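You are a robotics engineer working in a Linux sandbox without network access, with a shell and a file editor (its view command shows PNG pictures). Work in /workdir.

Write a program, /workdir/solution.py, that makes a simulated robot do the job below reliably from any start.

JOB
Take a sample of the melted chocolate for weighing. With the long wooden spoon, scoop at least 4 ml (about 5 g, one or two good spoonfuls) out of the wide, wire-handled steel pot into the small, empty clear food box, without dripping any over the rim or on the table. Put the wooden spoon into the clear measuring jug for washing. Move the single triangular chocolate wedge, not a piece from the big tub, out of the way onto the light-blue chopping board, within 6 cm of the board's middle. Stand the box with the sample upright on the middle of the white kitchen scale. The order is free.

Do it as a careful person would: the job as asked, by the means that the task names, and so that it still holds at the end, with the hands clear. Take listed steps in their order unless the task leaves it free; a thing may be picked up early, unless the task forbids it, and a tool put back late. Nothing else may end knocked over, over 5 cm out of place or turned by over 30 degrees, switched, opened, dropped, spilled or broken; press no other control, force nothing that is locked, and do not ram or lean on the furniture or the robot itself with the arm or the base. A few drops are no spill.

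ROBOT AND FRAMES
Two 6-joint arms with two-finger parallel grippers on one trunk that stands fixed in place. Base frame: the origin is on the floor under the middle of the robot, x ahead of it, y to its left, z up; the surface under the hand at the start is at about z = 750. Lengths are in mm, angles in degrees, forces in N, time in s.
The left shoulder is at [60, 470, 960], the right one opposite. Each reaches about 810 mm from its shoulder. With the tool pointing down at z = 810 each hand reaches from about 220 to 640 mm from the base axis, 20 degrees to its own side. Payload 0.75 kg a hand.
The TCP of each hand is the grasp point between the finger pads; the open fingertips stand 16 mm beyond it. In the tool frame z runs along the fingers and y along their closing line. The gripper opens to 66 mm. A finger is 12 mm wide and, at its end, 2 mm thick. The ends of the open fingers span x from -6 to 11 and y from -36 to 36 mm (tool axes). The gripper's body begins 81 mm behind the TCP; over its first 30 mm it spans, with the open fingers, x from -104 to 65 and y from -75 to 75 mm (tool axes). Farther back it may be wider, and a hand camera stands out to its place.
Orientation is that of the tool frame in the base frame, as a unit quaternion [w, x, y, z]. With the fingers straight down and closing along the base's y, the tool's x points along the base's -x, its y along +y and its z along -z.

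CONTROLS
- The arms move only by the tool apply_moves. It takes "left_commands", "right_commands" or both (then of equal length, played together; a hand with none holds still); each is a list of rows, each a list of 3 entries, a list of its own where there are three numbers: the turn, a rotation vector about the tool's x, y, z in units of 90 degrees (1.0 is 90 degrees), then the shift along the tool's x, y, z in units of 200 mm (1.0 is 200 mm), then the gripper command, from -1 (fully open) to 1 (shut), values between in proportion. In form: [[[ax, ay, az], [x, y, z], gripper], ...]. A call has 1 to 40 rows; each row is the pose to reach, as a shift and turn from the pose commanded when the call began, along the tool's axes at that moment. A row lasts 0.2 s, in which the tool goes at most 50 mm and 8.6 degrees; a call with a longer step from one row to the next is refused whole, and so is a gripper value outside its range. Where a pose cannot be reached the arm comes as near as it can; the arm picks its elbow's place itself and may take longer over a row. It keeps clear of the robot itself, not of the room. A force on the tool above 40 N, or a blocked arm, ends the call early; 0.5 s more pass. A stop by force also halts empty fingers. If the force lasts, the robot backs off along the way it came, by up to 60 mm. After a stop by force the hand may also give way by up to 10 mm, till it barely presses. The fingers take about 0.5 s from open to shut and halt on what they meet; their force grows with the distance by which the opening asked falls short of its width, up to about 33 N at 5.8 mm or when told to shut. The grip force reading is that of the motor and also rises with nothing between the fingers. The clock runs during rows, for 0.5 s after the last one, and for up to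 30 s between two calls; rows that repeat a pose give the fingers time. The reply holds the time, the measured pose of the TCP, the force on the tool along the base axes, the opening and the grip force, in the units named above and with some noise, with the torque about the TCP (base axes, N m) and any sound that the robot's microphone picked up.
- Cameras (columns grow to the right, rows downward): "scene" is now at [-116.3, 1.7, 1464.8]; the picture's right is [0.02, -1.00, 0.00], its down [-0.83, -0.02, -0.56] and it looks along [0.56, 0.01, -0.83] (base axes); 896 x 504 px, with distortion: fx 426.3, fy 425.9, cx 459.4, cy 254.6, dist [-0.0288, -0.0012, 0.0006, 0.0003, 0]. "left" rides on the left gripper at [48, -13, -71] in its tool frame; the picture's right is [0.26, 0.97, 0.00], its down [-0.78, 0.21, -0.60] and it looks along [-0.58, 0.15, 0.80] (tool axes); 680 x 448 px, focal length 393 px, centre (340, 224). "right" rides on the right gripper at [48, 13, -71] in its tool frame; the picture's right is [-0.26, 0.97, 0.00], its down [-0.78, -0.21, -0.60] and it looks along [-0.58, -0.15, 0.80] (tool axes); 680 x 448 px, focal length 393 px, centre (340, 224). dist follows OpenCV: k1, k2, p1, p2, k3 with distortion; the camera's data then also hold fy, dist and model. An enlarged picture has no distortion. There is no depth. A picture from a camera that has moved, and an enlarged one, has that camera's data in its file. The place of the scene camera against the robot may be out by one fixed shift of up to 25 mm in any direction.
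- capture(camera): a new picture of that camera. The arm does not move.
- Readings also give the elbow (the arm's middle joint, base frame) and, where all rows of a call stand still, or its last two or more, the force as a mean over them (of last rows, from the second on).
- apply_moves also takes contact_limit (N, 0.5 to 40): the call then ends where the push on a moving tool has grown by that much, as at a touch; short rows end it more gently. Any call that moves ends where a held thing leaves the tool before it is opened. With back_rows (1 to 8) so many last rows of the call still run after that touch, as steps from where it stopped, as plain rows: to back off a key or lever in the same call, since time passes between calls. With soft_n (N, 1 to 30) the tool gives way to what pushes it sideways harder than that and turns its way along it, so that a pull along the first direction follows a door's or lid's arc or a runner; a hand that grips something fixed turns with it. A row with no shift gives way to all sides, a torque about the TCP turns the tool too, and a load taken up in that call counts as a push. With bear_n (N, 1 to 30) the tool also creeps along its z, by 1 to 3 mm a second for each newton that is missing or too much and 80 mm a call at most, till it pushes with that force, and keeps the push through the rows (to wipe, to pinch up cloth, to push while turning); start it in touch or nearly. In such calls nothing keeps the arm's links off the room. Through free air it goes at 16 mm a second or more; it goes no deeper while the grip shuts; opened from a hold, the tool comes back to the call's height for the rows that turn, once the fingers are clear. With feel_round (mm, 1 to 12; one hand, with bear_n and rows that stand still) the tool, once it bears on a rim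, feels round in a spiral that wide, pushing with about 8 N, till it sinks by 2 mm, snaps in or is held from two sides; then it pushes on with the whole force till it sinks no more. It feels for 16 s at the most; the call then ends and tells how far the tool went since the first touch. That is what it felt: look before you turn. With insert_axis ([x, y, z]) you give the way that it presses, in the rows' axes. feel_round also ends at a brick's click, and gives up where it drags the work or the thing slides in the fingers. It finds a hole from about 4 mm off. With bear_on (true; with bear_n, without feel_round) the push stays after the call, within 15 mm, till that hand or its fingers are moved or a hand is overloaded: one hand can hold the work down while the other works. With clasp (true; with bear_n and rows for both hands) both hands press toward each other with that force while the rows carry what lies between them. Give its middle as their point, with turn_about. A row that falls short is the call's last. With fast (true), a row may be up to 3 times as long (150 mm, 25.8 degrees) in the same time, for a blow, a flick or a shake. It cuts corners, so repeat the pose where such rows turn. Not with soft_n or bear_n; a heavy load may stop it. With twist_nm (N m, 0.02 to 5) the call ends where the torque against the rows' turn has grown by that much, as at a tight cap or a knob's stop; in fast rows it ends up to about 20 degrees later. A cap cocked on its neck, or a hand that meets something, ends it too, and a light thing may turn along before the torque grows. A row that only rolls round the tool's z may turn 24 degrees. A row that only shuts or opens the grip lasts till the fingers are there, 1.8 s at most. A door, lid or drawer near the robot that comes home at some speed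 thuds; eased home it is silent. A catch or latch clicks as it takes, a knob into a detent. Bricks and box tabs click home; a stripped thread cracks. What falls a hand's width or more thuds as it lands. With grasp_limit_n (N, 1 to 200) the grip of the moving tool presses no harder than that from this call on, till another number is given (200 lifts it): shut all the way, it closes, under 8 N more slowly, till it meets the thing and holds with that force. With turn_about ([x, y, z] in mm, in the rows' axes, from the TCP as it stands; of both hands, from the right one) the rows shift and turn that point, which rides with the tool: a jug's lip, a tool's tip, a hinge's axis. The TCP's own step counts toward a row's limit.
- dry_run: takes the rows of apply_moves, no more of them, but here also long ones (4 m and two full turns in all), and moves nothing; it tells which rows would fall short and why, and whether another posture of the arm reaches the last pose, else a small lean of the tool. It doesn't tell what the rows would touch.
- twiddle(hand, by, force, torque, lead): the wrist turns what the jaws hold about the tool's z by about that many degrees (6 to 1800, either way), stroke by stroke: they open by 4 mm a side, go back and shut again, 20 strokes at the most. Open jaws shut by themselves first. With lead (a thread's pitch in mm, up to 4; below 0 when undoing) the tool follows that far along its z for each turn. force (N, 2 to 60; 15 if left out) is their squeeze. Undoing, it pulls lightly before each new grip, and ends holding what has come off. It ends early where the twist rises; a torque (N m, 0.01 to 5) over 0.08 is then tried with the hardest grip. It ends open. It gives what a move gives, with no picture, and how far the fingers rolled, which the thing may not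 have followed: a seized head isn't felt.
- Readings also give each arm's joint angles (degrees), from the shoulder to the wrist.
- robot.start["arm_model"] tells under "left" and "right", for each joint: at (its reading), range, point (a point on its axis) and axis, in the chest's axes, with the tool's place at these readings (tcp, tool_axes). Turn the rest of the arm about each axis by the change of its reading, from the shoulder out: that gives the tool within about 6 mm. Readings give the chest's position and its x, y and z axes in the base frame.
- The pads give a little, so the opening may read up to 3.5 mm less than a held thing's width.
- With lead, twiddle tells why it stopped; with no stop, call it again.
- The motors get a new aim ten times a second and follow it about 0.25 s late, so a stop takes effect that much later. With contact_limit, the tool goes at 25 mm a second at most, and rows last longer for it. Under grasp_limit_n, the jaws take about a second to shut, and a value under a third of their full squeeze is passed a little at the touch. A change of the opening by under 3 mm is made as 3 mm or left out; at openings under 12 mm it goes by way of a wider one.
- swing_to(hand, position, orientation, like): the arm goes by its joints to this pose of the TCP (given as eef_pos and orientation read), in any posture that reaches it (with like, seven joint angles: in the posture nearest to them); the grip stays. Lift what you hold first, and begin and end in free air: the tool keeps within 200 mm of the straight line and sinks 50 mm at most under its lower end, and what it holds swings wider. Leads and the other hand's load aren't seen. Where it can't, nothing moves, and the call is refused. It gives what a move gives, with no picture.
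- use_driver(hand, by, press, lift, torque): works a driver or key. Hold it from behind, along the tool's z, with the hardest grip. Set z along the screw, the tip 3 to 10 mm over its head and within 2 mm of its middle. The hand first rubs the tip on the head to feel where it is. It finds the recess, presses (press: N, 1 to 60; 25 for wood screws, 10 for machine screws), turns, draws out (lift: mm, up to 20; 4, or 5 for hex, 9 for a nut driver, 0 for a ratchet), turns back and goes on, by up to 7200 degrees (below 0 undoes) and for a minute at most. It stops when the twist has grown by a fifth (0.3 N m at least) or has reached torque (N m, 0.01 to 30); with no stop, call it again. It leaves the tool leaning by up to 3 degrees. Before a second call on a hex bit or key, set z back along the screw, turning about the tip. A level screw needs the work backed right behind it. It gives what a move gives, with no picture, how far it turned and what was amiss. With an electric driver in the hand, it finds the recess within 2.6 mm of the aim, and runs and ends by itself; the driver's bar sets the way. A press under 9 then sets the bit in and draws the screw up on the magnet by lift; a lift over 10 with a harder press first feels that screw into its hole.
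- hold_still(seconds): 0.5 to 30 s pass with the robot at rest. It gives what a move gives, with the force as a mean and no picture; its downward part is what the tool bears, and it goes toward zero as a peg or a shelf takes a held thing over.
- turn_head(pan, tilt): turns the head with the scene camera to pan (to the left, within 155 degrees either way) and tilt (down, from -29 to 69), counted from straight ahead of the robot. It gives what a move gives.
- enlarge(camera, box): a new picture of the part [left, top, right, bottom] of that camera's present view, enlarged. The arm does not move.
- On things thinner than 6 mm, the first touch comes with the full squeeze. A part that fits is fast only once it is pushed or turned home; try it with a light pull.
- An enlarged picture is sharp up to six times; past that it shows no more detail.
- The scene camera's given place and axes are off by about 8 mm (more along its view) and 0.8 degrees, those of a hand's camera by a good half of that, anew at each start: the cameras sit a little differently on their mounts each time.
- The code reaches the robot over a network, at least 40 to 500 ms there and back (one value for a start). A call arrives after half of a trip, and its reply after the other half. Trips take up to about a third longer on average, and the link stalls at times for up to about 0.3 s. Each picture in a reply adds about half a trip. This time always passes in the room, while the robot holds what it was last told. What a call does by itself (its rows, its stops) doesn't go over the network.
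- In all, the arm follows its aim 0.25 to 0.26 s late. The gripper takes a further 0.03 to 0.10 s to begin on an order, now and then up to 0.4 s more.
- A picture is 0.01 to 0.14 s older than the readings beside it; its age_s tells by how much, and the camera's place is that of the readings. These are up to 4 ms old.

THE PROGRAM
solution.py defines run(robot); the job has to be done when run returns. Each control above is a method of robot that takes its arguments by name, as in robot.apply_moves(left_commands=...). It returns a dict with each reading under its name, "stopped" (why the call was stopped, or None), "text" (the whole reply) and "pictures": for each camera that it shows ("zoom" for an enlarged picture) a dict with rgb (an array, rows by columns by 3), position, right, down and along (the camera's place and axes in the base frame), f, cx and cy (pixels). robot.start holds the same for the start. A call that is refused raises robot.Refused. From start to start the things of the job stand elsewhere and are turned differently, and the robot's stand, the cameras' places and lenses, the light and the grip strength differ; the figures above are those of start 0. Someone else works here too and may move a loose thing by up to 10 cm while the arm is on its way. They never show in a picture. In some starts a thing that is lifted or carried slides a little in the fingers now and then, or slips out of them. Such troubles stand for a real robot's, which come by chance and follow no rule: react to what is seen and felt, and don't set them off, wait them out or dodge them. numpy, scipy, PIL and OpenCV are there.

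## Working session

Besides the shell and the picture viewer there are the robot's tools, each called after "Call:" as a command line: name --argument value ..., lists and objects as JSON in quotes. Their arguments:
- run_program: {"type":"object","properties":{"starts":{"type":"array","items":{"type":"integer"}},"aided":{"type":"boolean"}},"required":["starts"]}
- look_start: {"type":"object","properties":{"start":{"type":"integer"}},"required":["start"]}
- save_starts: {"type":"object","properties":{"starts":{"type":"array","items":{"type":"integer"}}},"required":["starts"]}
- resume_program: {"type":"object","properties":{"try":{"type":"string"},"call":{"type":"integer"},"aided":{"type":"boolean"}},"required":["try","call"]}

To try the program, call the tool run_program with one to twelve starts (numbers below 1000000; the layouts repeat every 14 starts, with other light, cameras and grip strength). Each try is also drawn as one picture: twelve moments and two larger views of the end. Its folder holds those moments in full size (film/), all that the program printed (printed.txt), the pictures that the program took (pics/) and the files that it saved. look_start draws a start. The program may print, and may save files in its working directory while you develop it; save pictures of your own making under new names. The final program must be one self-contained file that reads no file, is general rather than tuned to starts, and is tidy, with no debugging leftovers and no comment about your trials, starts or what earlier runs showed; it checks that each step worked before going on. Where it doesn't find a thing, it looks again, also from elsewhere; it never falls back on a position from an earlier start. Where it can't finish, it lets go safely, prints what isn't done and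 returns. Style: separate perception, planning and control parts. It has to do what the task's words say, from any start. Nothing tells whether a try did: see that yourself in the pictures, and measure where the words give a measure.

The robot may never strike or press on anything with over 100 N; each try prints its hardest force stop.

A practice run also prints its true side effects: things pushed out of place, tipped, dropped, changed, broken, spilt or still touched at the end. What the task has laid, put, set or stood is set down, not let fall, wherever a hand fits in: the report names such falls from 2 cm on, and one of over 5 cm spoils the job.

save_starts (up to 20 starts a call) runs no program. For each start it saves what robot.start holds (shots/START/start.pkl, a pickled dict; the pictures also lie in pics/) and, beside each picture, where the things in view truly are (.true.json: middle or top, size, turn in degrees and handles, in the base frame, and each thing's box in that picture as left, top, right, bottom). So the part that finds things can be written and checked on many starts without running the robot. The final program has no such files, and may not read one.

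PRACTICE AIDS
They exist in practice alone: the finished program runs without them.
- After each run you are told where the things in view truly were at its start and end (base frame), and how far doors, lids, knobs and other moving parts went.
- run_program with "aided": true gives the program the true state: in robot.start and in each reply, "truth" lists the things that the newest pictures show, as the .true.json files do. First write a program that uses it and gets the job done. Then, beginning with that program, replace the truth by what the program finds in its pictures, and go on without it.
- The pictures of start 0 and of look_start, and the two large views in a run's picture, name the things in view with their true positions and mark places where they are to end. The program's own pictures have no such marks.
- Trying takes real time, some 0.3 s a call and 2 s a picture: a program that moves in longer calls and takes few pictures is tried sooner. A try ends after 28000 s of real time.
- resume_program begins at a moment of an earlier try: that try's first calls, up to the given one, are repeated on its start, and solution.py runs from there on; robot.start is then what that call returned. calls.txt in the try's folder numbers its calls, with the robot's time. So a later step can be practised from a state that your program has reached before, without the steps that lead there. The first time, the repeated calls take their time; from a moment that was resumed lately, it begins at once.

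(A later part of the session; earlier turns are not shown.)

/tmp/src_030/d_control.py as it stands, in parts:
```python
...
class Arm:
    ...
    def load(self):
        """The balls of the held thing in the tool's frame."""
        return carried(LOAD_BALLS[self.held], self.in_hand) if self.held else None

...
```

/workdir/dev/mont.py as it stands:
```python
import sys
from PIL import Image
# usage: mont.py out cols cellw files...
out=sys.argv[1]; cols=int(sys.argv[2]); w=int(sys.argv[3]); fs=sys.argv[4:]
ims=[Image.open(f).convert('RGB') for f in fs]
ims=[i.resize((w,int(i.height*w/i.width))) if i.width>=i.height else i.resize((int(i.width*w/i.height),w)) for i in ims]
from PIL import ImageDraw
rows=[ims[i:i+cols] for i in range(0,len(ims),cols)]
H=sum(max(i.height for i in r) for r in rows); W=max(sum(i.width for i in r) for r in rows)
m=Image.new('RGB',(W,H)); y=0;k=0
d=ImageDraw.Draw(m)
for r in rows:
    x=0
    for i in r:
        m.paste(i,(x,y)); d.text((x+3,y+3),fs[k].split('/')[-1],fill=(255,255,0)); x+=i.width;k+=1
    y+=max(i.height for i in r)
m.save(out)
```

```bash
cd /workdir; for f in runs/*/say.txt; do l=$(grep "SPOONFUL\|PUDDLE" $f | sed -E 's/\[[0-9]+ ([0-9]+)s\] SPOONFUL ([0-9.]+).*/\1:\2/; s/\[[0-9]+ ([0-9]+)s\] PUDDLE ([0-9]+).*/P\2/' | tr '\n' ' '); [ -n "$l" ] && echo "$(dirname $f | cut -c6-) $l"; done | cut -c1-170 | tail -75
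```

```text
021_start25 P1738 P1631 P1627 P1633 
024_start25 P1653 P1590 P1594 P1592 P1592 
025_start16 P2162 P2083 P2082 P2083 P2083 
026_start15 P2197 
027_start28 269:1849 
027_start33 119:1964 P1966 
027_start34 188:1526 P1757 
027_start36 170:4 207:0 242:1929 
028_start28 183:1769 P1641 
028_start29 177:1614 P1261 
028_start30 135:1851 P1694 
028_start31 122:2043 P1823 
028_start32 128:1767 P1856 
028_start35 158:1837 P2124 
028_start36 144:208 174:11 180:0 220:21 250:1290 255:1168 292:1734 297:1864 P1957 
028_start39 123:1785 P2100 
029_start29 130:2094 P1922 
029_start36 144:3 172:1906 P2229 
029_start37 122:1826 P2381 
029_start38 115:69 118:60 125:80 132:79 139:82 146:71 154:100 162:119 171:124 179:119 
029_start41 130:2137 P2256 
029_start47 131:1950 P2130 
029_start48 156:1930 P1546 
030_start38 122:1526 145:674 167:699 188:643 210:584 232:316 255:403 277:375 
030_start40 142:2003 P2235 
030_start42 119:1922 P1551 
030_start43 264:1997 P1863 
030_start44 118:1924 P2085 
030_start45 109:2092 P2570 
030_start46 122:2010 P1862 
030_start49 177:1865 P1905 
030_start50 128:1992 P2126 
030_start51 135:1899 P1833 
030_start52 126:2283 P2339 
030_start53 227:1837 P1796 
031_start38 362:2005 P1540 
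034_start33 161:1904 P1880 
034_start36 242:0 271:0 300:10 330:0 360:10 390:0 424:120 461:358 P143 
034_start38 164:1825 P2376 
034_start43 176:2114 P2129 
```

```bash
cd /workdir; sed -n '/took wooden spoon w 10.5/,/SPOONFUL 0/p' runs/034_start36/say.txt | head -12 | cut -c1-230; ls runs/034_start36/pics | sed -n 45,75p | tr '\n' ' '
```

```text
[74 208s] took wooden spoon w 10.5 q [ 52.  26. 112. -53.  28.  58.] tool in thing [-44.    2.6  12.3] z [0.28, -0.25, -0.93] ([420.0, -122.0, 803.0], 42.0, 24)
[79 216s] look pot 1.18/0.8 1.05/1.0 surprise [-8.5  3.1 14.7] tip [ 31.9   8.2 252.7] pitch 0.7 tilt 22 err [ 2.7 -1.3 -0.6] true tilt 16 hold [  4.   0.   4. -22.  -7.   2.]
[82 222s] look pot 1.12/0.9 surprise [-0.9 -2.3  0.6] tip [28.3 -1.2 72.2] pitch 36.1 tilt 36 err [ 3.   0.9 -1.1] true tilt 37 hold [  5.   0.   5. -22.  -7.   2.]
[86 232s] look pot 0.99/0.7 surprise [ 3.  -2.2  6. ] tip [40.1 -2.2 69.5] pitch 1.3 tilt 1 err [ 2.9 -1.5 -0. ] true tilt 4 hold [  4.  -0.   5. -20.  -9.   2.]
[91 242s] look pot 1.06/0.9 surprise [0.4 1.6 1.3] tip [41.9  0.4 88.5] pitch 1.3 tilt 1 err [ 3.4  0.7 -0.1] true tilt 4 hold [  4.   0.   5. -19.  -9.   2.]
[91 242s] SPOONFUL 0
059_zoom.json 059_zoom.png 060_zoom.json 060_zoom.png 064_zoom.json 064_zoom.png 065_right.json 065_right.png 068_zoom.json 068_zoom.png 069_right.json 069_right.png 072_zoom.json 072_zoom.png 073_zoom.json 073_zoom.png 074_zoom.json 074_zoom.png 079_zoom.json 079_zoom.png 080_right.json 080_right.png 084_zoom.json 084_zoom.png 085_right.json 085_right.png 087_right.json 087_right.png 089_right.json 089_right.png 096_zoom.json 
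```

```bash
cd /workdir; cat > dev/dipz.py <<'EOF'
import pickle,sys,numpy as np
for run in sys.argv[1:]:
    s,rec=pickle.load(open(f'runs/{run}/calls.pkl','rb')); print('==',run)
    pot=None
    for i,(k,kw,r) in enumerate(rec):
        T={x['name']:x for x in r.get('truth',[]) if 'centre' in x}
        if 'melting pot' in T: pot=T['melting pot']
        if k=='apply_moves' and 'right_commands' in kw and 'wooden spoon' in T and pot:
            t=T['wooden spoon']; a=np.radians(pot['yaw']); c=np.array(pot['centre'][:2])+37*np.array([-np.sin(a),np.cos(a)])
            p,y=np.radians(t['tilt']),np.radians(t['yaw']); d=np.array([np.cos(p)*np.cos(y),np.cos(p)*np.sin(y),-np.sin(p)]); tip=np.array(t['centre'])+149.5*d
            if tip[2]<775 and t['tilt']>15: print(i+1,r['time_s'],'rows',len(kw['right_commands']),'tilt',t['tilt'],'yaw',t['yaw'],'tip z %.1f lead %.1f side %.1f'%(tip[2]-750,(tip[:2]-c)@[np.cos(y),np.sin(y)],(tip[:2]-c)@[-np.sin(y),np.cos(y)]),'F',r['right_force'])
EOF
python3 dev/dipz.py 034_start36 034_start43 034_start38 029_start36 030_start50; grep "look pot\|SPOONFUL" runs/034_start36/say.txt | sed -n 4,24p | cut -c1-200
```

```text
== 034_start36
42 81.8 rows 3 tilt 23 yaw 44.0 tip z -5.4 lead 35.1 side -2.5 F [-10.1, -12.3, -2.8]
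43 83.4 rows 3 tilt 23 yaw 44.0 tip z -5.4 lead 35.1 side -2.5 F [-10.2, -13.0, -2.2]
44 84.4 rows 1 tilt 23 yaw 44.0 tip z -5.4 lead 35.1 side -2.5 F [-8.9, -11.5, -2.1]
45 85.6 rows 2 tilt 23 yaw 44.0 tip z -5.4 lead 35.1 side -2.5 F [-9.2, -10.5, -1.9]
46 90.5 rows 20 tilt 23 yaw 44.0 tip z -5.4 lead 34.4 side -1.8 F [12.1, 0.8, 5.4]
50 131.8 rows 20 tilt 23 yaw 44.0 tip z -5.4 lead 34.4 side -1.8 F [0.3, 1.4, 5.8]
53 135.6 rows 4 tilt 23 yaw 44.0 tip z -5.4 lead 34.4 side -1.8 F [1.3, 1.7, 6.3]
54 137.8 rows 7 tilt 23 yaw 44.0 tip z -5.4 lead 34.4 side -1.8 F [-7.3, -9.6, 1.9]
57 146.1 rows 22 tilt 23 yaw 44.0 tip z -5.4 lead 34.4 side -1.8 F [2.2, 0.7, -7.7]
61 185.5 rows 4 tilt 23 yaw 44.0 tip z -5.4 lead 34.4 side -1.8 F [-1.8, 0.4, -4.3]
62 190.3 rows 20 tilt 23 yaw 44.0 tip z -5.4 lead 34.4 side -1.8 F [1.2, 2.1, 6.6]
65 194.3 rows 4 tilt 23 yaw 44.0 tip z -5.4 lead 34.4 side -1.8 F [1.3, 3.4, 4.4]
66 196.6 rows 7 tilt 23 yaw 44.0 tip z -5.4 lead 34.4 side -1.8 F [-7.4, -9.9, 2.9]
69 201.3 rows 3 tilt 23 yaw 44.0 tip z -5.4 lead 34.4 side -1.8 F [-7.0, -9.0, 3.9]
71 203.6 rows 3 tilt 23 yaw 44.0 tip z -5.4 lead 34.4 side -1.8 F [-7.1, -9.0, 4.4]
73 206.7 rows 7 tilt 23 yaw 44.0 tip z -5.4 lead 34.4 side -1.8 F [-8.3, -8.3, 6.2]
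74 208.5 rows 4 tilt 24 yaw 42.0 tip z -7.8 lead 34.9 side -5.3 F [-7.3, -10.3, 5.2]
83 227.5 rows 11 tilt 37 yaw 44.0 tip z 9.0 lead 28.8 side 2.7 F [1.1, 1.5, 4.0]
98 257.0 rows 10 tilt 34 yaw 46.0 tip z 14.4 lead 33.6 side 8.6 F [-17.0, -25.5, -1.0]
113 286.5 rows 10 tilt 34 yaw 45.0 tip z 14.4 lead 33.4 side 4.2 F [-17.2, -25.6, -0.5]
128 316.0 rows 10 tilt 34 yaw 45.0 tip z 13.4 lead 33.4 side 5.7 F [-17.2, -25.7, -1.1]
143 346.1 rows 10 tilt 34 yaw 45.0 tip z 13.4 lead 33.4 side 5.7 F [-17.9, -25.6, -1.2]
158 376.1 rows 10 tilt 34 yaw 44.0 tip z 13.4 lead 32.6 side 4.8 F [-16.3, -24.1, -0.6]
173 408.3 rows 16 tilt 34 yaw 43.0 tip z 12.4 lead 33.9 side 4.6 F [-12.8, -18.1, -0.6]
190 442.8 rows 11 tilt 38 yaw 27.0 tip z 9.0 lead 27.0 side -2.0 F [0.8, 3.5, 4.8]
204 478.7 rows 30 tilt 73 yaw 51.0 tip z -5.0 lead -14.4 side 191.0 F [-1.7, 2.0, -6.4]
205 479.9 rows 2 tilt 78 yaw 52.0 tip z -4.2 lead -23.9 side 190.6 F [-7.0, -7.1, -1.0]
206 485.7 rows 25 tilt 79 yaw 52.0 tip z -3.8 lead -24.3 side 191.0 F [-3.5, -2.8, 0.9]
219 516.5 rows 20 tilt 67 yaw 15.0 tip z 12.4 lead -99.8 side -219.5 F [1.4, 0.7, 5.4]
220 518.3 rows 4 tilt 57 yaw 14.0 tip z 3.6 lead -75.6 side -220.6 F [-0.9, 1.3, 4.7]
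221 520.5 rows 7 tilt 57 yaw 14.0 tip z 3.6 lead -75.6 side -220.6 F [0.3, -1.0, -8.8]
222 522.4 rows 5 tilt 57 yaw 14.0 tip z 3.6 lead -75.6 side -220.6 F [1.4, -0.4, -8.4]
223 525.8 rows 13 tilt 57 yaw 14.0 tip z 3.6 lead -75.6 side -220.6 F [11.1, 1.4, 7.3]
== 034_start43
44 78.3 rows 10 tilt 37 yaw 45.0 tip z 18.0 lead 27.5 side 4.2 F [4.5, 4.7, 5.7]
45 80.2 rows 3 tilt 29 yaw 43.0 tip z -16.5 lead 33.7 side 3.0 F [-6.8, -6.4, -1.9]
46 82.0 rows 3 tilt 31 yaw 43.0 tip z -23.0 lead 31.8 side 2.3 F [-2.8, -4.0, -0.9]
47 82.9 rows 1 tilt 31 yaw 43.0 tip z -23.0 lead 31.8 side 2.3 F [-3.7, -4.0, -1.5]
48 83.9 rows 2 tilt 31 yaw 43.0 tip z -23.0 lead 31.8 side 2.3 F [-1.9, -3.3, 0.4]
49 89.0 rows 22 tilt 31 yaw 43.0 tip z -23.0 lead 31.8 side 2.3 F [12.7, 1.6, 8.8]
53 130.3 rows 21 tilt 31 yaw 43.0 tip z -23.0 lead 31.8 side 2.3 F [0.3, 0.7, 7.6]
56 134.9 rows 4 tilt 31 yaw 43.0 tip z -23.0 lead 31.8 side 2.3 F [1.1, 3.6, 5.1]
57 136.9 rows 7 tilt 31 yaw 43.0 tip z -23.0 lead 31.8 side 2.3 F [-8.0, -11.7, 3.7]
60 141.2 rows 4 tilt 31 yaw 43.0 tip z -23.0 lead 31.8 side 2.3 F [-7.9, -10.4, 4.0]
62 143.0 rows 3 tilt 31 yaw 43.0 tip z -23.0 lead 31.8 side 2.3 F [-8.5, -10.8, 4.8]
64 145.7 rows 7 tilt 31 yaw 43.0 tip z -23.0 lead 31.8 side 2.3 F [-9.0, -11.5, 5.2]
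65 147.3 rows 4 tilt 28 yaw 42.0 tip z -15.2 lead 36.3 side 2.8 F [-5.4, -5.4, 5.0]
73 163.1 rows 11 tilt 36 yaw 55.0 tip z 9.1 lead 29.9 side 1.0 F [6.1, 6.3, 5.5]
85 189.3 rows 30 tilt 74 yaw 36.0 tip z -4.7 lead 4.0 side 171.7 F [2.8, 4.4, 3.2]
86 190.2 rows 1 tilt 77 yaw 36.0 tip z -4.7 lead -2.0 side 170.5 F [2.6, 2.4, 3.7]
87 195.8 rows 25 tilt 77 yaw 36.0 tip z -6.7 lead -3.4 side 170.3 F [0.5, 0.5, 3.3]
101 228.7 rows 19 tilt 66 yaw 121.0 tip z 11.4 lead -159.5 side 144.0 F [2.5, 2.8, 5.9]
102 230.3 rows 4 tilt 57 yaw 120.0 tip z 3.6 lead -139.5 side 141.4 F [3.0, 3.2, 5.0]
103 232.5 rows 7 tilt 57 yaw 120.0 tip z 3.6 lead -139.5 side 141.4 F [-1.6, -3.7, -8.5]
104 233.9 rows 4 tilt 57 yaw 120.0 tip z 3.6 lead -139.5 side 141.4 F [-1.4, -2.0, -9.3]
105 240.4 rows 29 tilt 57 yaw 120.0 tip z 3.6 lead -139.5 side 141.4 F [12.4, 0.4, 9.2]
== 034_start38
43 72.1 rows 3 tilt 22 yaw 34.0 tip z -4.0 lead 34.8 side -1.5 F [-11.9, -13.4, -2.5]
44 73.5 rows 3 tilt 22 yaw 34.0 tip z -4.0 lead 34.8 side -1.5 F [-10.9, -13.2, -2.3]
45 74.3 rows 1 tilt 22 yaw 34.0 tip z -4.0 lead 34.8 side -1.5 F [-11.6, -12.8, -2.8]
46 75.3 rows 2 tilt 22 yaw 34.0 tip z -4.0 lead 34.8 side -1.5 F [-9.9, -11.6, -0.8]
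47 80.2 rows 21 tilt 22 yaw 34.0 tip z -4.0 lead 34.8 side -1.5 F [12.1, 0.8, 5.3]
51 122.1 rows 22 tilt 22 yaw 34.0 tip z -4.0 lead 34.8 side -1.5 F [0.5, 1.1, 5.8]
54 125.1 rows 4 tilt 22 yaw 34.0 tip z -4.0 lead 34.8 side -1.5 F [0.3, 4.0, 3.5]
55 127.1 rows 7 tilt 22 yaw 34.0 tip z -4.0 lead 34.8 side -1.5 F [-6.4, -11.2, 3.6]
58 129.7 rows 3 tilt 22 yaw 34.0 tip z -4.0 lead 34.8 side -1.5 F [-7.1, -10.4, 4.2]
60 131.4 rows 3 tilt 22 yaw 34.0 tip z -4.0 lead 34.8 side -1.5 F [-6.6, -11.2, 5.0]
62 133.9 rows 7 tilt 22 yaw 34.0 tip z -4.0 lead 34.8 side -1.5 F [-8.3, -10.3, 5.7]
63 135.5 rows 4 tilt 24 yaw 33.0 tip z -8.8 lead 33.1 side -1.1 F [-7.0, -10.6, 5.5]
71 152.2 rows 11 tilt 36 yaw 53.0 tip z 13.1 lead 34.6 side -2.2 F [3.6, 5.1, 4.4]
83 178.0 rows 30 tilt 71 yaw 66.0 tip z 4.6 lead 12.6 side 248.9 F [-14.3, -17.8, -2.8]
84 179.0 rows 2 tilt 76 yaw 67.0 tip z 2.9 lead 6.7 side 249.4 F [-14.2, -19.5, -1.9]
85 184.6 rows 25 tilt 77 yaw 67.0 tip z 3.3 lead 4.6 side 248.4 F [-10.0, -12.3, 0.4]
98 213.1 rows 19 tilt 66 yaw 72.0 tip z 13.4 lead -229.3 side -9.0 F [3.5, 2.9, 4.0]
99 214.7 rows 4 tilt 57 yaw 71.0 tip z 3.6 lead -211.0 side -12.9 F [-0.6, -3.8, 2.1]
100 216.5 rows 6 tilt 57 yaw 71.0 tip z 3.6 lead -211.0 side -12.9 F [-8.7, -13.4, -0.7]
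101 217.9 rows 4 tilt 57 yaw 71.0 tip z 3.6 lead -211.0 side -12.9 F [-0.8, -1.6, -9.0]
102 223.5 rows 25 tilt 57 yaw 71.0 tip z 3.6 lead -211.0 side -12.9 F [12.2, -0.7, 7.4]
== 029_start36
69 129.6 rows 11 tilt 37 yaw 44.0 tip z 7.0 lead 28.1 side 1.9 F [3.1, 3.7, 4.4]
84 158.2 rows 11 tilt 37 yaw 34.0 tip z 8.0 lead 28.4 side 4.7 F [2.1, 3.8, 5.2]
96 187.7 rows 30 tilt 82 yaw 58.0 tip z -7.0 lead -14.3 side 146.7 F [-1.1, -7.0, 3.3]
97 188.7 rows 1 tilt 85 yaw 59.0 tip z -7.9 lead -20.7 side 145.4 F [1.7, 2.9, 3.5]
98 194.5 rows 25 tilt 85 yaw 59.0 tip z -8.9 lead -21.2 side 146.3 F [0.6, -1.2, 2.8]
112 228.9 rows 19 tilt 68 yaw 120.0 tip z 14.4 lead -157.7 side 171.9 F [2.0, 1.7, 5.6]
113 230.7 rows 4 tilt 58 yaw 120.0 tip z 2.2 lead -137.2 side 171.1 F [3.2, 3.0, 5.6]
114 232.8 rows 6 tilt 58 yaw 120.0 tip z 2.2 lead -137.2 side 171.1 F [0.6, -1.5, -7.6]
115 234.4 rows 4 tilt 58 yaw 120.0 tip z 2.2 lead -137.2 side 171.1 F [0.0, -0.4, -7.7]
116 240.9 rows 28 tilt 58 yaw 120.0 tip z 2.2 lead -137.2 side 171.1 F [10.7, 0.2, 4.5]
== 030_start50
68 115.3 rows 11 tilt 36 yaw 44.0 tip z 11.1 lead 33.2 side 4.1 F [3.6, 3.8, 4.2]
80 141.0 rows 30 tilt 82 yaw 59.0 tip z -8.0 lead -13.4 side 146.3 F [1.3, 2.7, 4.2]
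81 141.8 rows 1 tilt 85 yaw 59.0 tip z -5.9 lead -21.2 side 146.3 F [1.6, 3.0, 3.8]
82 147.5 rows 25 tilt 86 yaw 59.0 tip z -7.1 lead -23.8 side 146.3 F [1.0, 0.9, 3.0]
95 176.4 rows 19 tilt 66 yaw 101.0 tip z 15.4 lead -198.6 side 106.5 F [2.7, 2.5, 5.5]
96 178.0 rows 4 tilt 57 yaw 103.0 tip z 3.6 lead -179.0 side 112.5 F [-2.3, -1.3, 3.0]
97 180.0 rows 7 tilt 57 yaw 103.0 tip z 3.6 lead -179.0 side 112.5 F [0.5, -1.3, -7.6]
98 181.4 rows 4 tilt 57 yaw 103.0 tip z 3.6 lead -179.0 side 112.5 F [0.4, -1.8, -7.3]
99 187.5 rows 27 tilt 57 yaw 103.0 tip z 3.6 lead -179.0 side 112.5 F [9.9, 0.1, 5.2]
[86 232s] look pot 0.99/0.7 surprise [ 3.  -2.2  6. ] tip [40.1 -2.2 69.5] pitch 1.3 tilt 1 err [ 2.9 -1.5 -0. ] true tilt 4 hold [  4.  -0.   5. -20.  -9.   2.]
[91 242s] look pot 1.06/0.9 surprise [0.4 1.6 1.3] tip [41.9  0.4 88.5] pitch 1.3 tilt 1 err [ 3.4  0.7 -0.1] true tilt 4 hold [  4.   0.   5. -19.  -9.   2.]
[91 242s] SPOONFUL 0
[94 246s] look pot 1.22/0.2 1.08/0.9 surprise [-0.4  0.5  0.8] tip [ 37.5   0.3 127.1] pitch 6.7 tilt 7 err [ 4.3 -0.9 -0.4] true tilt 7 hold [  5.   0.   5. -19.  -9.   2.]
[97 251s] look pot 1.19/0.4 1.06/0.9 surprise [-2.   0.2  0.6] tip [28.5  1.1 75.3] pitch 25.6 tilt 26 err [ 4.5 -1.5 -1.2] true tilt 26 hold [  5.   0.   5. -20. -10.   2.]
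[101 261s] look pot 1.26/0.3 0.95/0.8 surprise [-3.1  4.2  2.3] tip [41.4  4.2 72.7] pitch 1.9 tilt 5 err [ 3.  -0.5 -0.4] true tilt 3 hold [  5.   0.   5. -22. -10.   2.]
[106 271s] look pot 1.31/0.2 1.08/0.8 surprise [ 1.1  0.1 -1.3] tip [42.  -0.7 88.1] pitch 1.5 tilt 2 err [3.1 1.1 0.1] true tilt 7 hold [  5.   0.   5. -21. -10.   2.]
[106 271s] SPOONFUL 0
[109 276s] look pot 1.25/0.3 1.09/0.9 surprise [ 0.3 -1.8 -0.3] tip [ 33.8  -0.7 116. ] pitch 8.2 tilt 8 err [ 3.6 -0.7 -0.7] true tilt 10 hold [  5.   0.   5. -20. -10.   2.]
[112 281s] look pot 1.19/0.4 1.04/0.9 surprise [-1.4 -0.9 -0.1] tip [28.3  2.1 75.8] pitch 25.9 tilt 26 err [ 2.5 -1.2 -1. ] true tilt 26 hold [  5.   0.   6. -20. -10.   2.]
[116 291s] look pot 1.17/0.2 0.97/0.8 surprise [ 1.1  1.3 -0.2] tip [43.4  0.4 72.1] pitch 2.2 tilt 2 err [ 3.6 -0.2 -0.2] true tilt 4 hold [  6.   0.   6. -19. -10.   2.]
[121 300s] look pot 1.19/0.2 1.05/0.9 surprise [-0.4 -0.6  0.3] tip [40.4 -0.1 90.8] pitch 1.3 tilt 1 err [ 2.9 -1.  -0.8] true tilt 5 hold [  6.   0.   6. -19. -10.   2.]
[121 300s] SPOONFUL 10
[124 305s] look pot 1.28/0.3 1.09/1.0 surprise [ 0.8 -0.  -1. ] tip [ 38.1   1.  120.6] pitch 7.8 tilt 8 err [ 3.5 -0.7 -1.1] true tilt 9 hold [  5.   0.   6. -19. -10.   2.]
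[127 311s] look pot 1.20/0.4 1.08/0.9 surprise [-1.  -0.5  1.3] tip [30.3 -1.  73.3] pitch 25.8 tilt 26 err [ 3.7 -0.9 -0.8] true tilt 26 hold [  6.   0.   6. -20. -10.   2.]
[131 320s] look pot 1.21/0.2 0.98/0.8 surprise [-0.4  0.7  0.8] tip [41.3  1.3 73.9] pitch 1.8 tilt 4 err [ 3.  -0.7 -0.3] true tilt 3 hold [  6.   0.   6. -21. -10.   2.]
[136 330s] look pot 1.29/0.2 1.04/0.8 surprise [ 0.8  0.5 -0.9] tip [41.5  0.1 89.7] pitch 1.6 tilt 2 err [ 3.5  0.  -1. ] true tilt 7 hold [  6.   0.   6. -20. -10.   2.]
[136 330s] SPOONFUL 0
[139 335s] look pot 1.26/0.3 1.08/1.0 surprise [ 0.8 -0.9 -1.2] tip [ 37.2  -0.1 120.5] pitch 8.0 tilt 8 err [ 3.8 -0.1 -0.8] true tilt 10 hold [  6.   0.   6. -19. -10.   2.]
[142 340s] look pot 1.20/0.4 1.05/0.9 surprise [-0.8 -1.1  1.7] tip [27.3  0.2 73.2] pitch 26.0 tilt 26 err [ 3.9 -2.  -1.5] true tilt 26 hold [  6.   0.   7. -20. -10.   2.]
[146 350s] look pot 1.23/0.2 0.95/0.8 surprise [ 0.3  1.1 -0.2] tip [42.5  0.4 73. ] pitch 2.1 tilt 2 err [ 4.1 -0.  -0.6] true tilt 4 hold [  7.   0.   7. -19. -10.   2.]
```

```bash
cd /workdir; ls runs/034_start36/pics/*.png | xargs -n1 basename | sed -n 40,70p | tr '\n' ' '; python3 - <<'EOF'
import pickle
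s,rec=pickle.load(open('runs/034_start36/calls.pkl','rb'))
for i,(k,kw,r) in enumerate(rec[74:92],75): print(i,k,r.get('time_s'),kw.get('camera'),len(kw.get('right_commands',[])),[ (x['centre'],x['yaw'],x['tilt']) for x in r.get('truth',[]) if x['name']=='wooden spoon'])
EOF
sed -n 1,3p runs/034_start36/calls.txt; sed -n 76,92p runs/034_start36/calls.txt | cut -c1-150
```

```text
100_zoom.png 101_zoom.png 104_zoom.png 105_zoom.png 110_zoom.png 111_zoom.png 113_zoom.png 114_zoom.png 117_zoom.png 118_zoom.png 121_zoom.png 122_zoom.png 127_zoom.png 128_zoom.png 130_zoom.png 131_zoom.png 134_zoom.png 135_zoom.png 138_zoom.png 139_zoom.png 144_zoom.png 145_zoom.png 147_zoom.png 148_zoom.png 150_zoom.png 151_zoom.png 155_zoom.png 156_zoom.png 160_zoom.png 161_zoom.png 164_zoom.png 75 apply_moves 212.0 None 14 [([418.0, -124.0, 959.0], 42.0, 23)]
76 apply_moves 213.0 None 1 [([419.0, -120.0, 967.0], 43.0, 24)]
77 apply_moves 215.6 None 8 [([403.0, -129.0, 1007.0], 47.0, 16)]
78 enlarge None scene 0 [([403.0, -129.0, 1007.0], 47.0, 16)]
79 enlarge None left 0 [([403.0, -129.0, 1007.0], 47.0, 16)]
80 apply_moves 222.1 None 19 [([423.0, -114.0, 913.0], 44.0, 37)]
81 enlarge None scene 0 [([423.0, -114.0, 913.0], 44.0, 37)]
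82 enlarge None left 0 [([423.0, -114.0, 913.0], 44.0, 37)]
83 apply_moves 227.5 None 11 [([425.0, -111.0, 849.0], 44.0, 37)]
84 apply_moves 231.5 None 16 [([410.0, -124.0, 825.0], 45.0, 4)]
85 enlarge None scene 0 [([410.0, -124.0, 825.0], 45.0, 4)]
86 enlarge None left 0 [([410.0, -124.0, 825.0], 45.0, 4)]
87 apply_moves 235.3 None 2 [([410.0, -122.0, 830.0], 46.0, 4)]
88 apply_moves 240.1 None 20 [([411.0, -121.0, 832.0], 45.0, 4)]
89 apply_moves 241.5 None 3 [([410.0, -123.0, 844.0], 46.0, 4)]
90 enlarge None scene 0 [([410.0, -124.0, 844.0], 46.0, 4)]
91 enlarge None left 0 [([410.0, -124.0, 844.0], 46.0, 4)]
92 apply_moves 246.1 None 6 [([408.0, -126.0, 897.0], 46.0, 7)]
1 0.2 s capture
2 4.7 s apply_moves
3 5.0 s capture
76 213.0 s apply_moves
77 215.6 s apply_moves
78 215.8 s enlarge
79 216.2 s enlarge
80 222.1 s apply_moves
81 222.4 s enlarge
82 222.8 s enlarge
83 227.5 s apply_moves
84 231.5 s apply_moves
85 231.8 s enlarge
86 232.2 s enlarge
87 235.3 s apply_moves
88 240.1 s apply_moves
89 241.5 s apply_moves
90 241.8 s enlarge
91 242.2 s enlarge
92 246.1 s apply_moves
```

```bash
cd /workdir; python3 dev/mont.py /tmp/m.png 3 640 runs/034_start36/pics/{104,105,110,111,113,114}_zoom.png
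```

```text
(no output)
```

View /tmp/m.png

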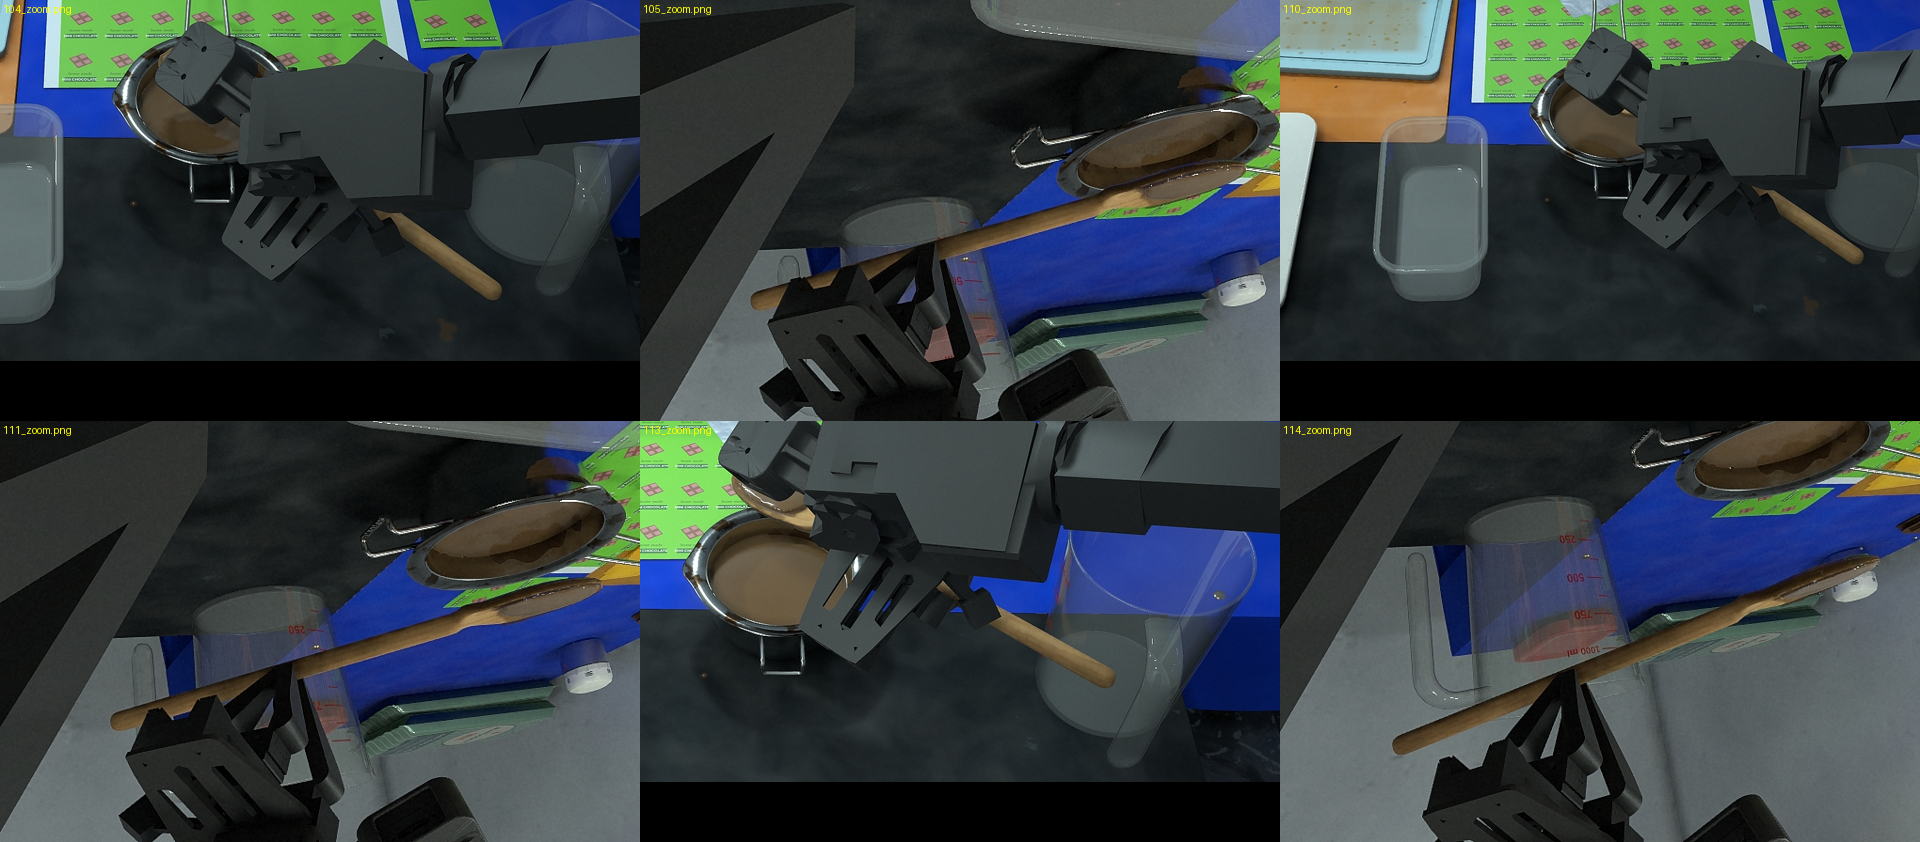

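```bash
cd /workdir; ls runs/034_start36/pics/*.png | xargs -n1 basename | tail -32 | tr '\n' ' '; grep "look\|SPOONFUL\|PUDDLE" runs/034_start36/say.txt | tail -12 | cut -c1-200;  python3 dev/mont.py /tmp/m.png 4 480 $(ls runs/034_start36/pics/*zoom.png | tail -24 | head -16)
```

```text
200_zoom.png 201_zoom.png 204_zoom.png 205_zoom.png 210_zoom.png 211_zoom.png 213_zoom.png 214_zoom.png 215_zoom.png 216_zoom.png 218_zoom.png 219_zoom.png 223_zoom.png 224_zoom.png 225_zoom.png 226_zoom.png 230_zoom.png 231_zoom.png 234_zoom.png 235_zoom.png 240_zoom.png 241_zoom.png 244_zoom.png 245_zoom.png 247_zoom.png 248_zoom.png 250_zoom.png 251_zoom.png 258_zoom.png 259_zoom.png 260_zoom.png 261_zoom.png [181 424s] look pot 1.05/0.3 1.00/0.8 surprise [  9.7 -16.7 -27. ] tip [ 38.2 -17.6  64.5] pitch 8.8 tilt 9 err [ 6.4 -5.3 -2.7] true tilt 11 hold [ 14.   0.  11. -22.  26.   5.]
[181 424s] SPOONFUL 120
[186 428s] look pot 0.80/0.9 0.95/0.9 surprise [ 1.6  2.3 -0.9] tip [ 40.2   2.4 121.2] pitch 7.8 tilt 8 err [ 6.8 -4.8 -2.5] true tilt 12 hold [ 12.   0.  12. -21.  26.   4.]
[189 437s] look pot 0.98/0.8 surprise [ 1.1 -4.6  2.3] tip [27.6 -5.4 71. ] pitch 36.2 tilt 36 err [ 5.5 -7.1 -1.1] true tilt 38 hold [ 16.   0.  12. -22.  27.   4.]
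[195 447s] look pot 0.57/0.3 0.98/0.8 1.16/0.2 0.99/0.7 surprise [  0.4 -20.7 -30. ] tip [ 32.3 -17.   47. ] pitch 9.4 tilt 10 err [  5.3 -11.5  -3.7] true tilt 13 hold [ 24.   0.  12. -23.  35.   4.]
[200 461s] look pot 0.81/0.4 0.98/0.8 surprise [  6.1 -12.2 -14.8] tip [ 41.4 -11.3  77.2] pitch 5.0 tilt 5 err [  8.8 -14.9  -5.8] true tilt 10 hold [ 22.   0.  14. -22.  38.   4.]
[200 461s] SPOONFUL 358
[203 470s] look box 1.02/0.5 1.11/0.7 surprise [ 7.4 -3.8 -5.3] tip [ 32.6   9.6 103.4] pitch 4.1 tilt 4 err [ 8.5 -3.5 -1.9] true tilt 7 hold [  9.   0.  13. -17.  44.   9.]
[209 492s] look box 1.18/0.6 1.13/0.7 surprise [ 2.6 -2.  -5.6] tip [31.4  7.2 87.6] pitch 2.8 tilt 3 err [ 7.7 -2.  -2. ] true tilt 6 hold [  8.   0.  14. -16.  46.  10.]
[211 497s] PUDDLE 143.0
[215 504s] look jug 1.32/0.6 1.07/0.7 surprise [-5.2 -2.5 -6. ] tip [ 31.9  -1.7 176.8] pitch 9.1 tilt 9 err [ 0.4  0.1 -1.6] true tilt 11 hold [  8.   0.  12. -16.  47.  10.]
[218 510s] look jug 1.04/0.8 0.97/0.6 surprise [ -4.  -15.3   2.4] tip [ -2.2 -17.8 162.7] pitch 67.8 tilt 68 err [ 1.6  0.1 -2.1] true tilt 69 hold [ 13.   1.   9. -16.  49.  10.]
```

View /tmp/m.png

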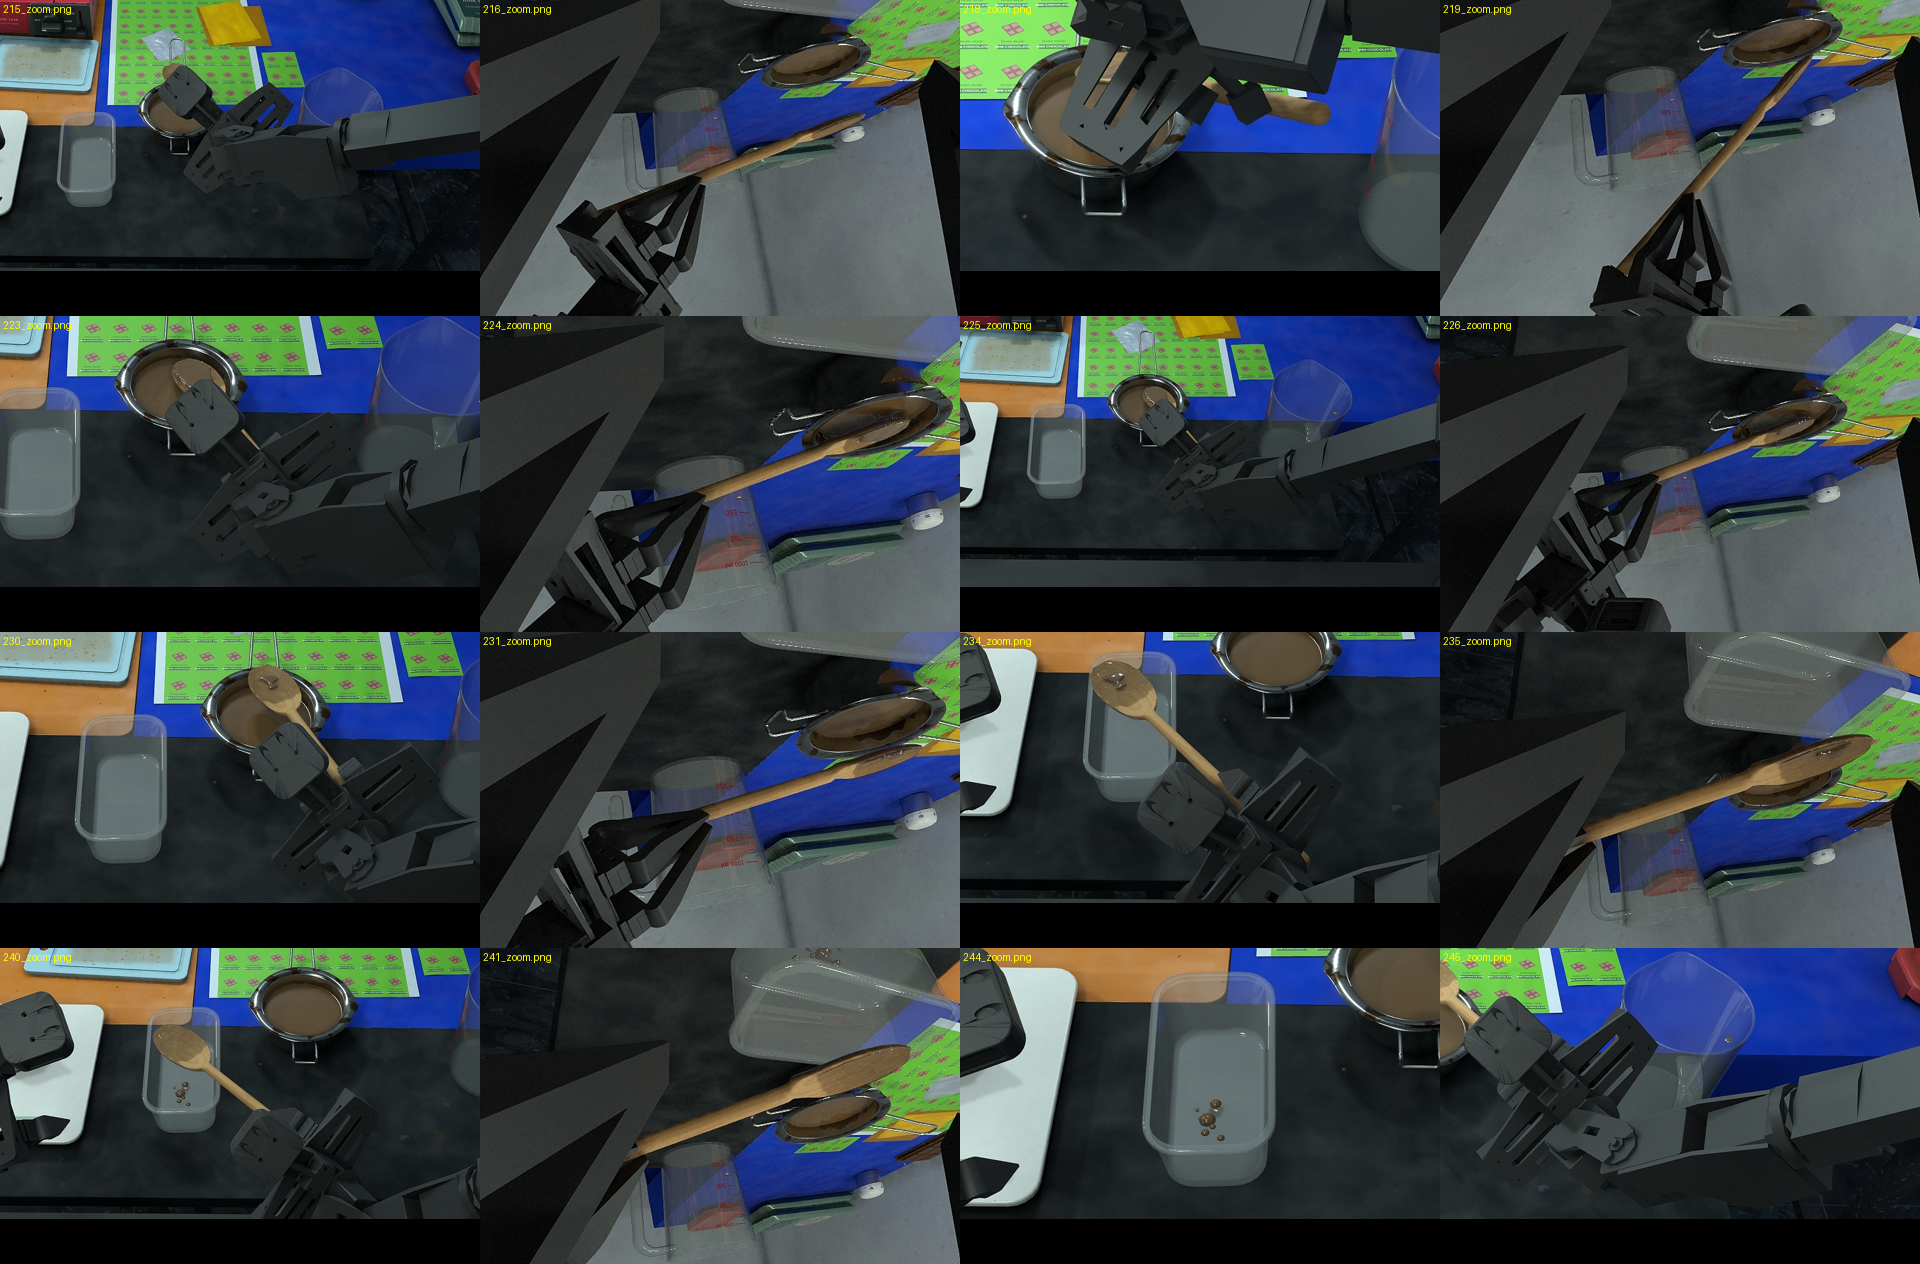

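```bash
cd /workdir; cat dev/replay.py; cat dev/mklooks.py; ls /tmp/src_030; ls dev; ls *.pkl /tmp/*.pkl 2>/dev/null
```

```text
"""usage: replay.py rundir [hooks]; runs the built solution against the recorded replies"""
import sys,pickle,glob,os,numpy as np
from PIL import Image
class Diverged(BaseException): pass
class Replay:
    class Refused(Exception): pass
    def __init__(s,d):
        s.start,s.calls=pickle.load(open(d+'/calls.pkl','rb')); s.files=[f for f in sorted(glob.glob(d+'/pics/*.png')) if not os.path.basename(f).startswith('000')]
        s.k=0; fi=0
        for k,kw,r in s.calls:
            for c,p in r['pictures'].items(): p['file']=s.files[fi]; fi+=1
    def __getattr__(s,name):
        def g(**kw):
            # pictures keep the sequence in step; extra or missing moves are skipped over
            pic=name in('capture','enlarge')
            while s.k<len(s.calls) and pic and s.calls[s.k][0] not in('capture','enlarge'): s.k+=1
            if s.k>=len(s.calls): raise Diverged('end')
            k,kw0,r=s.calls[s.k]
            if pic:
                if k!=name or kw0['camera']!=kw['camera']: raise Diverged(f'{s.k} {k} {kw0} vs {name} {kw}')
                s.k+=1; return dict(r,pictures={c:dict(p,rgb=np.array(Image.open(p['file']).convert('RGB'))) for c,p in r['pictures'].items()})
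            if k in('capture','enlarge'): return next(r for k,_,r in s.calls[s.k::-1] if 'left_eef_pos' in r)
            s.k+=1; return r
        return g
if __name__=='__main__':
    d=os.path.abspath(sys.argv[1]); src=open('/workdir/solution.py').read()+''.join(open(f'/workdir/dev/{h}.py').read() for h in sys.argv[2:])
    os.makedirs('/tmp/rp',exist_ok=True); os.chdir('/tmp/rp'); os.system('rm -f *'); g={'__name__':'x'}
    import types; m=types.ModuleType('x'); sys.modules['x']=m; exec(compile(src,'solution.py','exec'),m.__dict__)
    try: m.run(Replay(d))
    except Diverged as e: print('diverged',e)
    print(open('say.txt').read())
"""usage: mklooks.py rundir ; replays the run's own program and saves every look at the held spoon"""
import sys,os,types,pickle,numpy as np
sys.path.insert(0,'/workdir/dev'); from replay import Replay,Diverged
d=os.path.abspath(sys.argv[1]); src=open(d+'/solution.py').read()
w='/tmp/rp_'+os.path.basename(d); os.makedirs(w,exist_ok=True); os.chdir(w); os.system('rm -f *')
m=types.ModuleType('x'); sys.modules['x']=m; exec(compile(src,'solution.py','exec'),m.__dict__)
out=[]; cur=[]
def grab(name):
    f=getattr(m.Eyes,name)
    def g(s,*a,**k):
        v=f(s,*a,**k); v.clear0=v.clear.copy(); cur.append(v); return v
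    setattr(m.Eyes,name,g)
grab('close_up'); grab('from_side')
cls=m.Sampler; la=cls.look_at_spoon
P=lambda p:(p.at,p.axes)
def look(s,*a,**k):
    arm=s.arm; cur.clear(); rec=dict(tool=P(arm.tool),before=P(arm.tool@arm.in_hand),ok=False)
    try:
        r=la(s,*a,**k); rec['ok']=True; return r
    finally:
        rec.update(after=P(arm.tool@arm.in_hand),tool_after=P(arm.tool),truth=m._L.truth.get('wooden spoon'),n=m._L.n,
          off=(s.things[m.POT].at-m._true_pot())*[1,1,0] if m._L.truth else None,
          views=[dict(rgb=v.rgb.astype(np.uint8),cam=P(v.camera),focal=v.focal,centre=v.centre,clear=np.packbits(v.clear0>0.5)) for v in cur[:2]])
        out.append(rec)
        if len(sys.argv)>2 and len(out)>=int(sys.argv[2]): raise Diverged('enough')
cls.look_at_spoon=look
try: m.run(Replay(d))
except Diverged as e: print('diverged',e)
except Exception as e: print('err',repr(e))
pickle.dump(out,open('/workdir/data/looks_'+os.path.basename(d)+'.pkl','wb')); print(d,len(out))
a_base.py
b_see.py
c_plan.py
d_control.py
e_job.py
armviz.py
cal.pkl
cal0.py
deep.py
dipz.py
draw.py
drops.py
ed.py
exp1.py
exp2.py
exp3.py
exp4.py
exp5.py
fing.py
fing2.py
fing3.py
hook.py
lib0.py
lib1.py
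lib2.py
mklooks.py
mktracks.py
mont.py
nosample.py
nowedge.py
onlyleft.py
onlyspoon.py
onlywedge.py
ps.py
replay.py
scales.sh
showbowl.py
showbowl2.py
showcase.py
showlooks.py
showtracks.py
simplan.py
stress.py
t1.py
t2.py
t3.py
t4.py
t5.py
t6.py
t7.py
t8.py
t9.py
tfall.py
tfull.py
tlean.py
tlook.py
tlook2.py
tlook3.py
tlook4.py
troll.py
truths.py
twood.py
viz.py
/tmp/stress_all.pkl
/tmp/stress_none.pkl
/tmp/stress_one.pkl
```

```bash
cd /workdir; export OMP_NUM_THREADS=1; ls data/looks_* | xargs -n1 basename | tr '\n' ' '; cat dev/twood.py; (timeout 560 python3 dev/mklooks.py runs/034_start36 9 2>&1 | tail -1) 
```

```text
looks_019_start15.pkl looks_021_start14.pkl looks_021_start25.pkl looks_023_start15.pkl looks_024_start25.pkl looks_025_start16.pkl looks_026_start15.pkl looks_027_start28.pkl looks_027_start33.pkl looks_027_start34.pkl looks_027_start36.pkl looks_028_start28.pkl looks_028_start29.pkl looks_028_start30.pkl looks_028_start31.pkl looks_028_start32.pkl looks_028_start35.pkl looks_028_start36.pkl looks_028_start39.pkl looks_029_start29.pkl looks_029_start36.pkl looks_029_start37.pkl looks_029_start38.pkl looks_029_start41.pkl looks_029_start47.pkl looks_029_start48.pkl looks_030_start38.pkl looks_030_start40.pkl looks_030_start42.pkl looks_030_start43.pkl looks_030_start44.pkl looks_030_start45.pkl looks_030_start46.pkl looks_030_start49.pkl looks_030_start50.pkl looks_030_start51.pkl looks_030_start52.pkl looks_030_start53.pkl exec(open('/workdir/dev/tlook.py').read().split("if __name__")[0])
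import glob
def parts(v,sp):
    def rud(x,y):
        red,_,blue=sample(v.rgb,v.project(sp.place(np.stack([x,y,np.full(x.shape,8.)],-1)))).T; return red-blue
    x,y=np.mgrid[-140:SPOON_TIP,-24:25].reshape(2,-1)
    bowl=np.hypot((x-SPOON_BOWL-3)/SPOON_BOWL_HALF[0],y/SPOON_BOWL_HALF[1])<.9; handle=(x<75)&(np.abs(y)<4)
    return rud(x[bowl],y[bowl]),rud(x[handle],y[handle])
for f in sorted(glob.glob('/workdir/data/looks_0[23]*.pkl')):
    name=f.split('looks_')[1][:-4]; L=looks(name)
    if name<'027' or len(L)<4: continue
    b0,h0=parts(mkview(L[0]['views'][0]),Pose(*L[0]['after']))
    for k in ([3] if name not in('030_start38','029_start38') else range(3,min(len(L),32),4)):
        b,h=parts(mkview(L[k]['views'][0]),Pose(*L[k]['after']))
        area=lambda w:int(((.1*w<b)&(b<.62*w)).sum())
        cur=max(np.percentile(h,88),np.percentile(b,90))
        print(name,k,'clean bowl50/80 %3.0f %3.0f'%tuple(np.percentile(b0,[50,80])),'h88 %3.0f'%np.percentile(h0,88),'| now h88 %3.0f h97 %3.0f b90 %3.0f b50 %3.0f'%(*np.percentile(h,[88,97]),*np.percentile(b,[90,50])),'| areas cur',area(cur),'clean',area(np.percentile(b0,50)),'h97',area(np.percentile(h,97)*.96))
/workdir/runs/034_start36 1
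```

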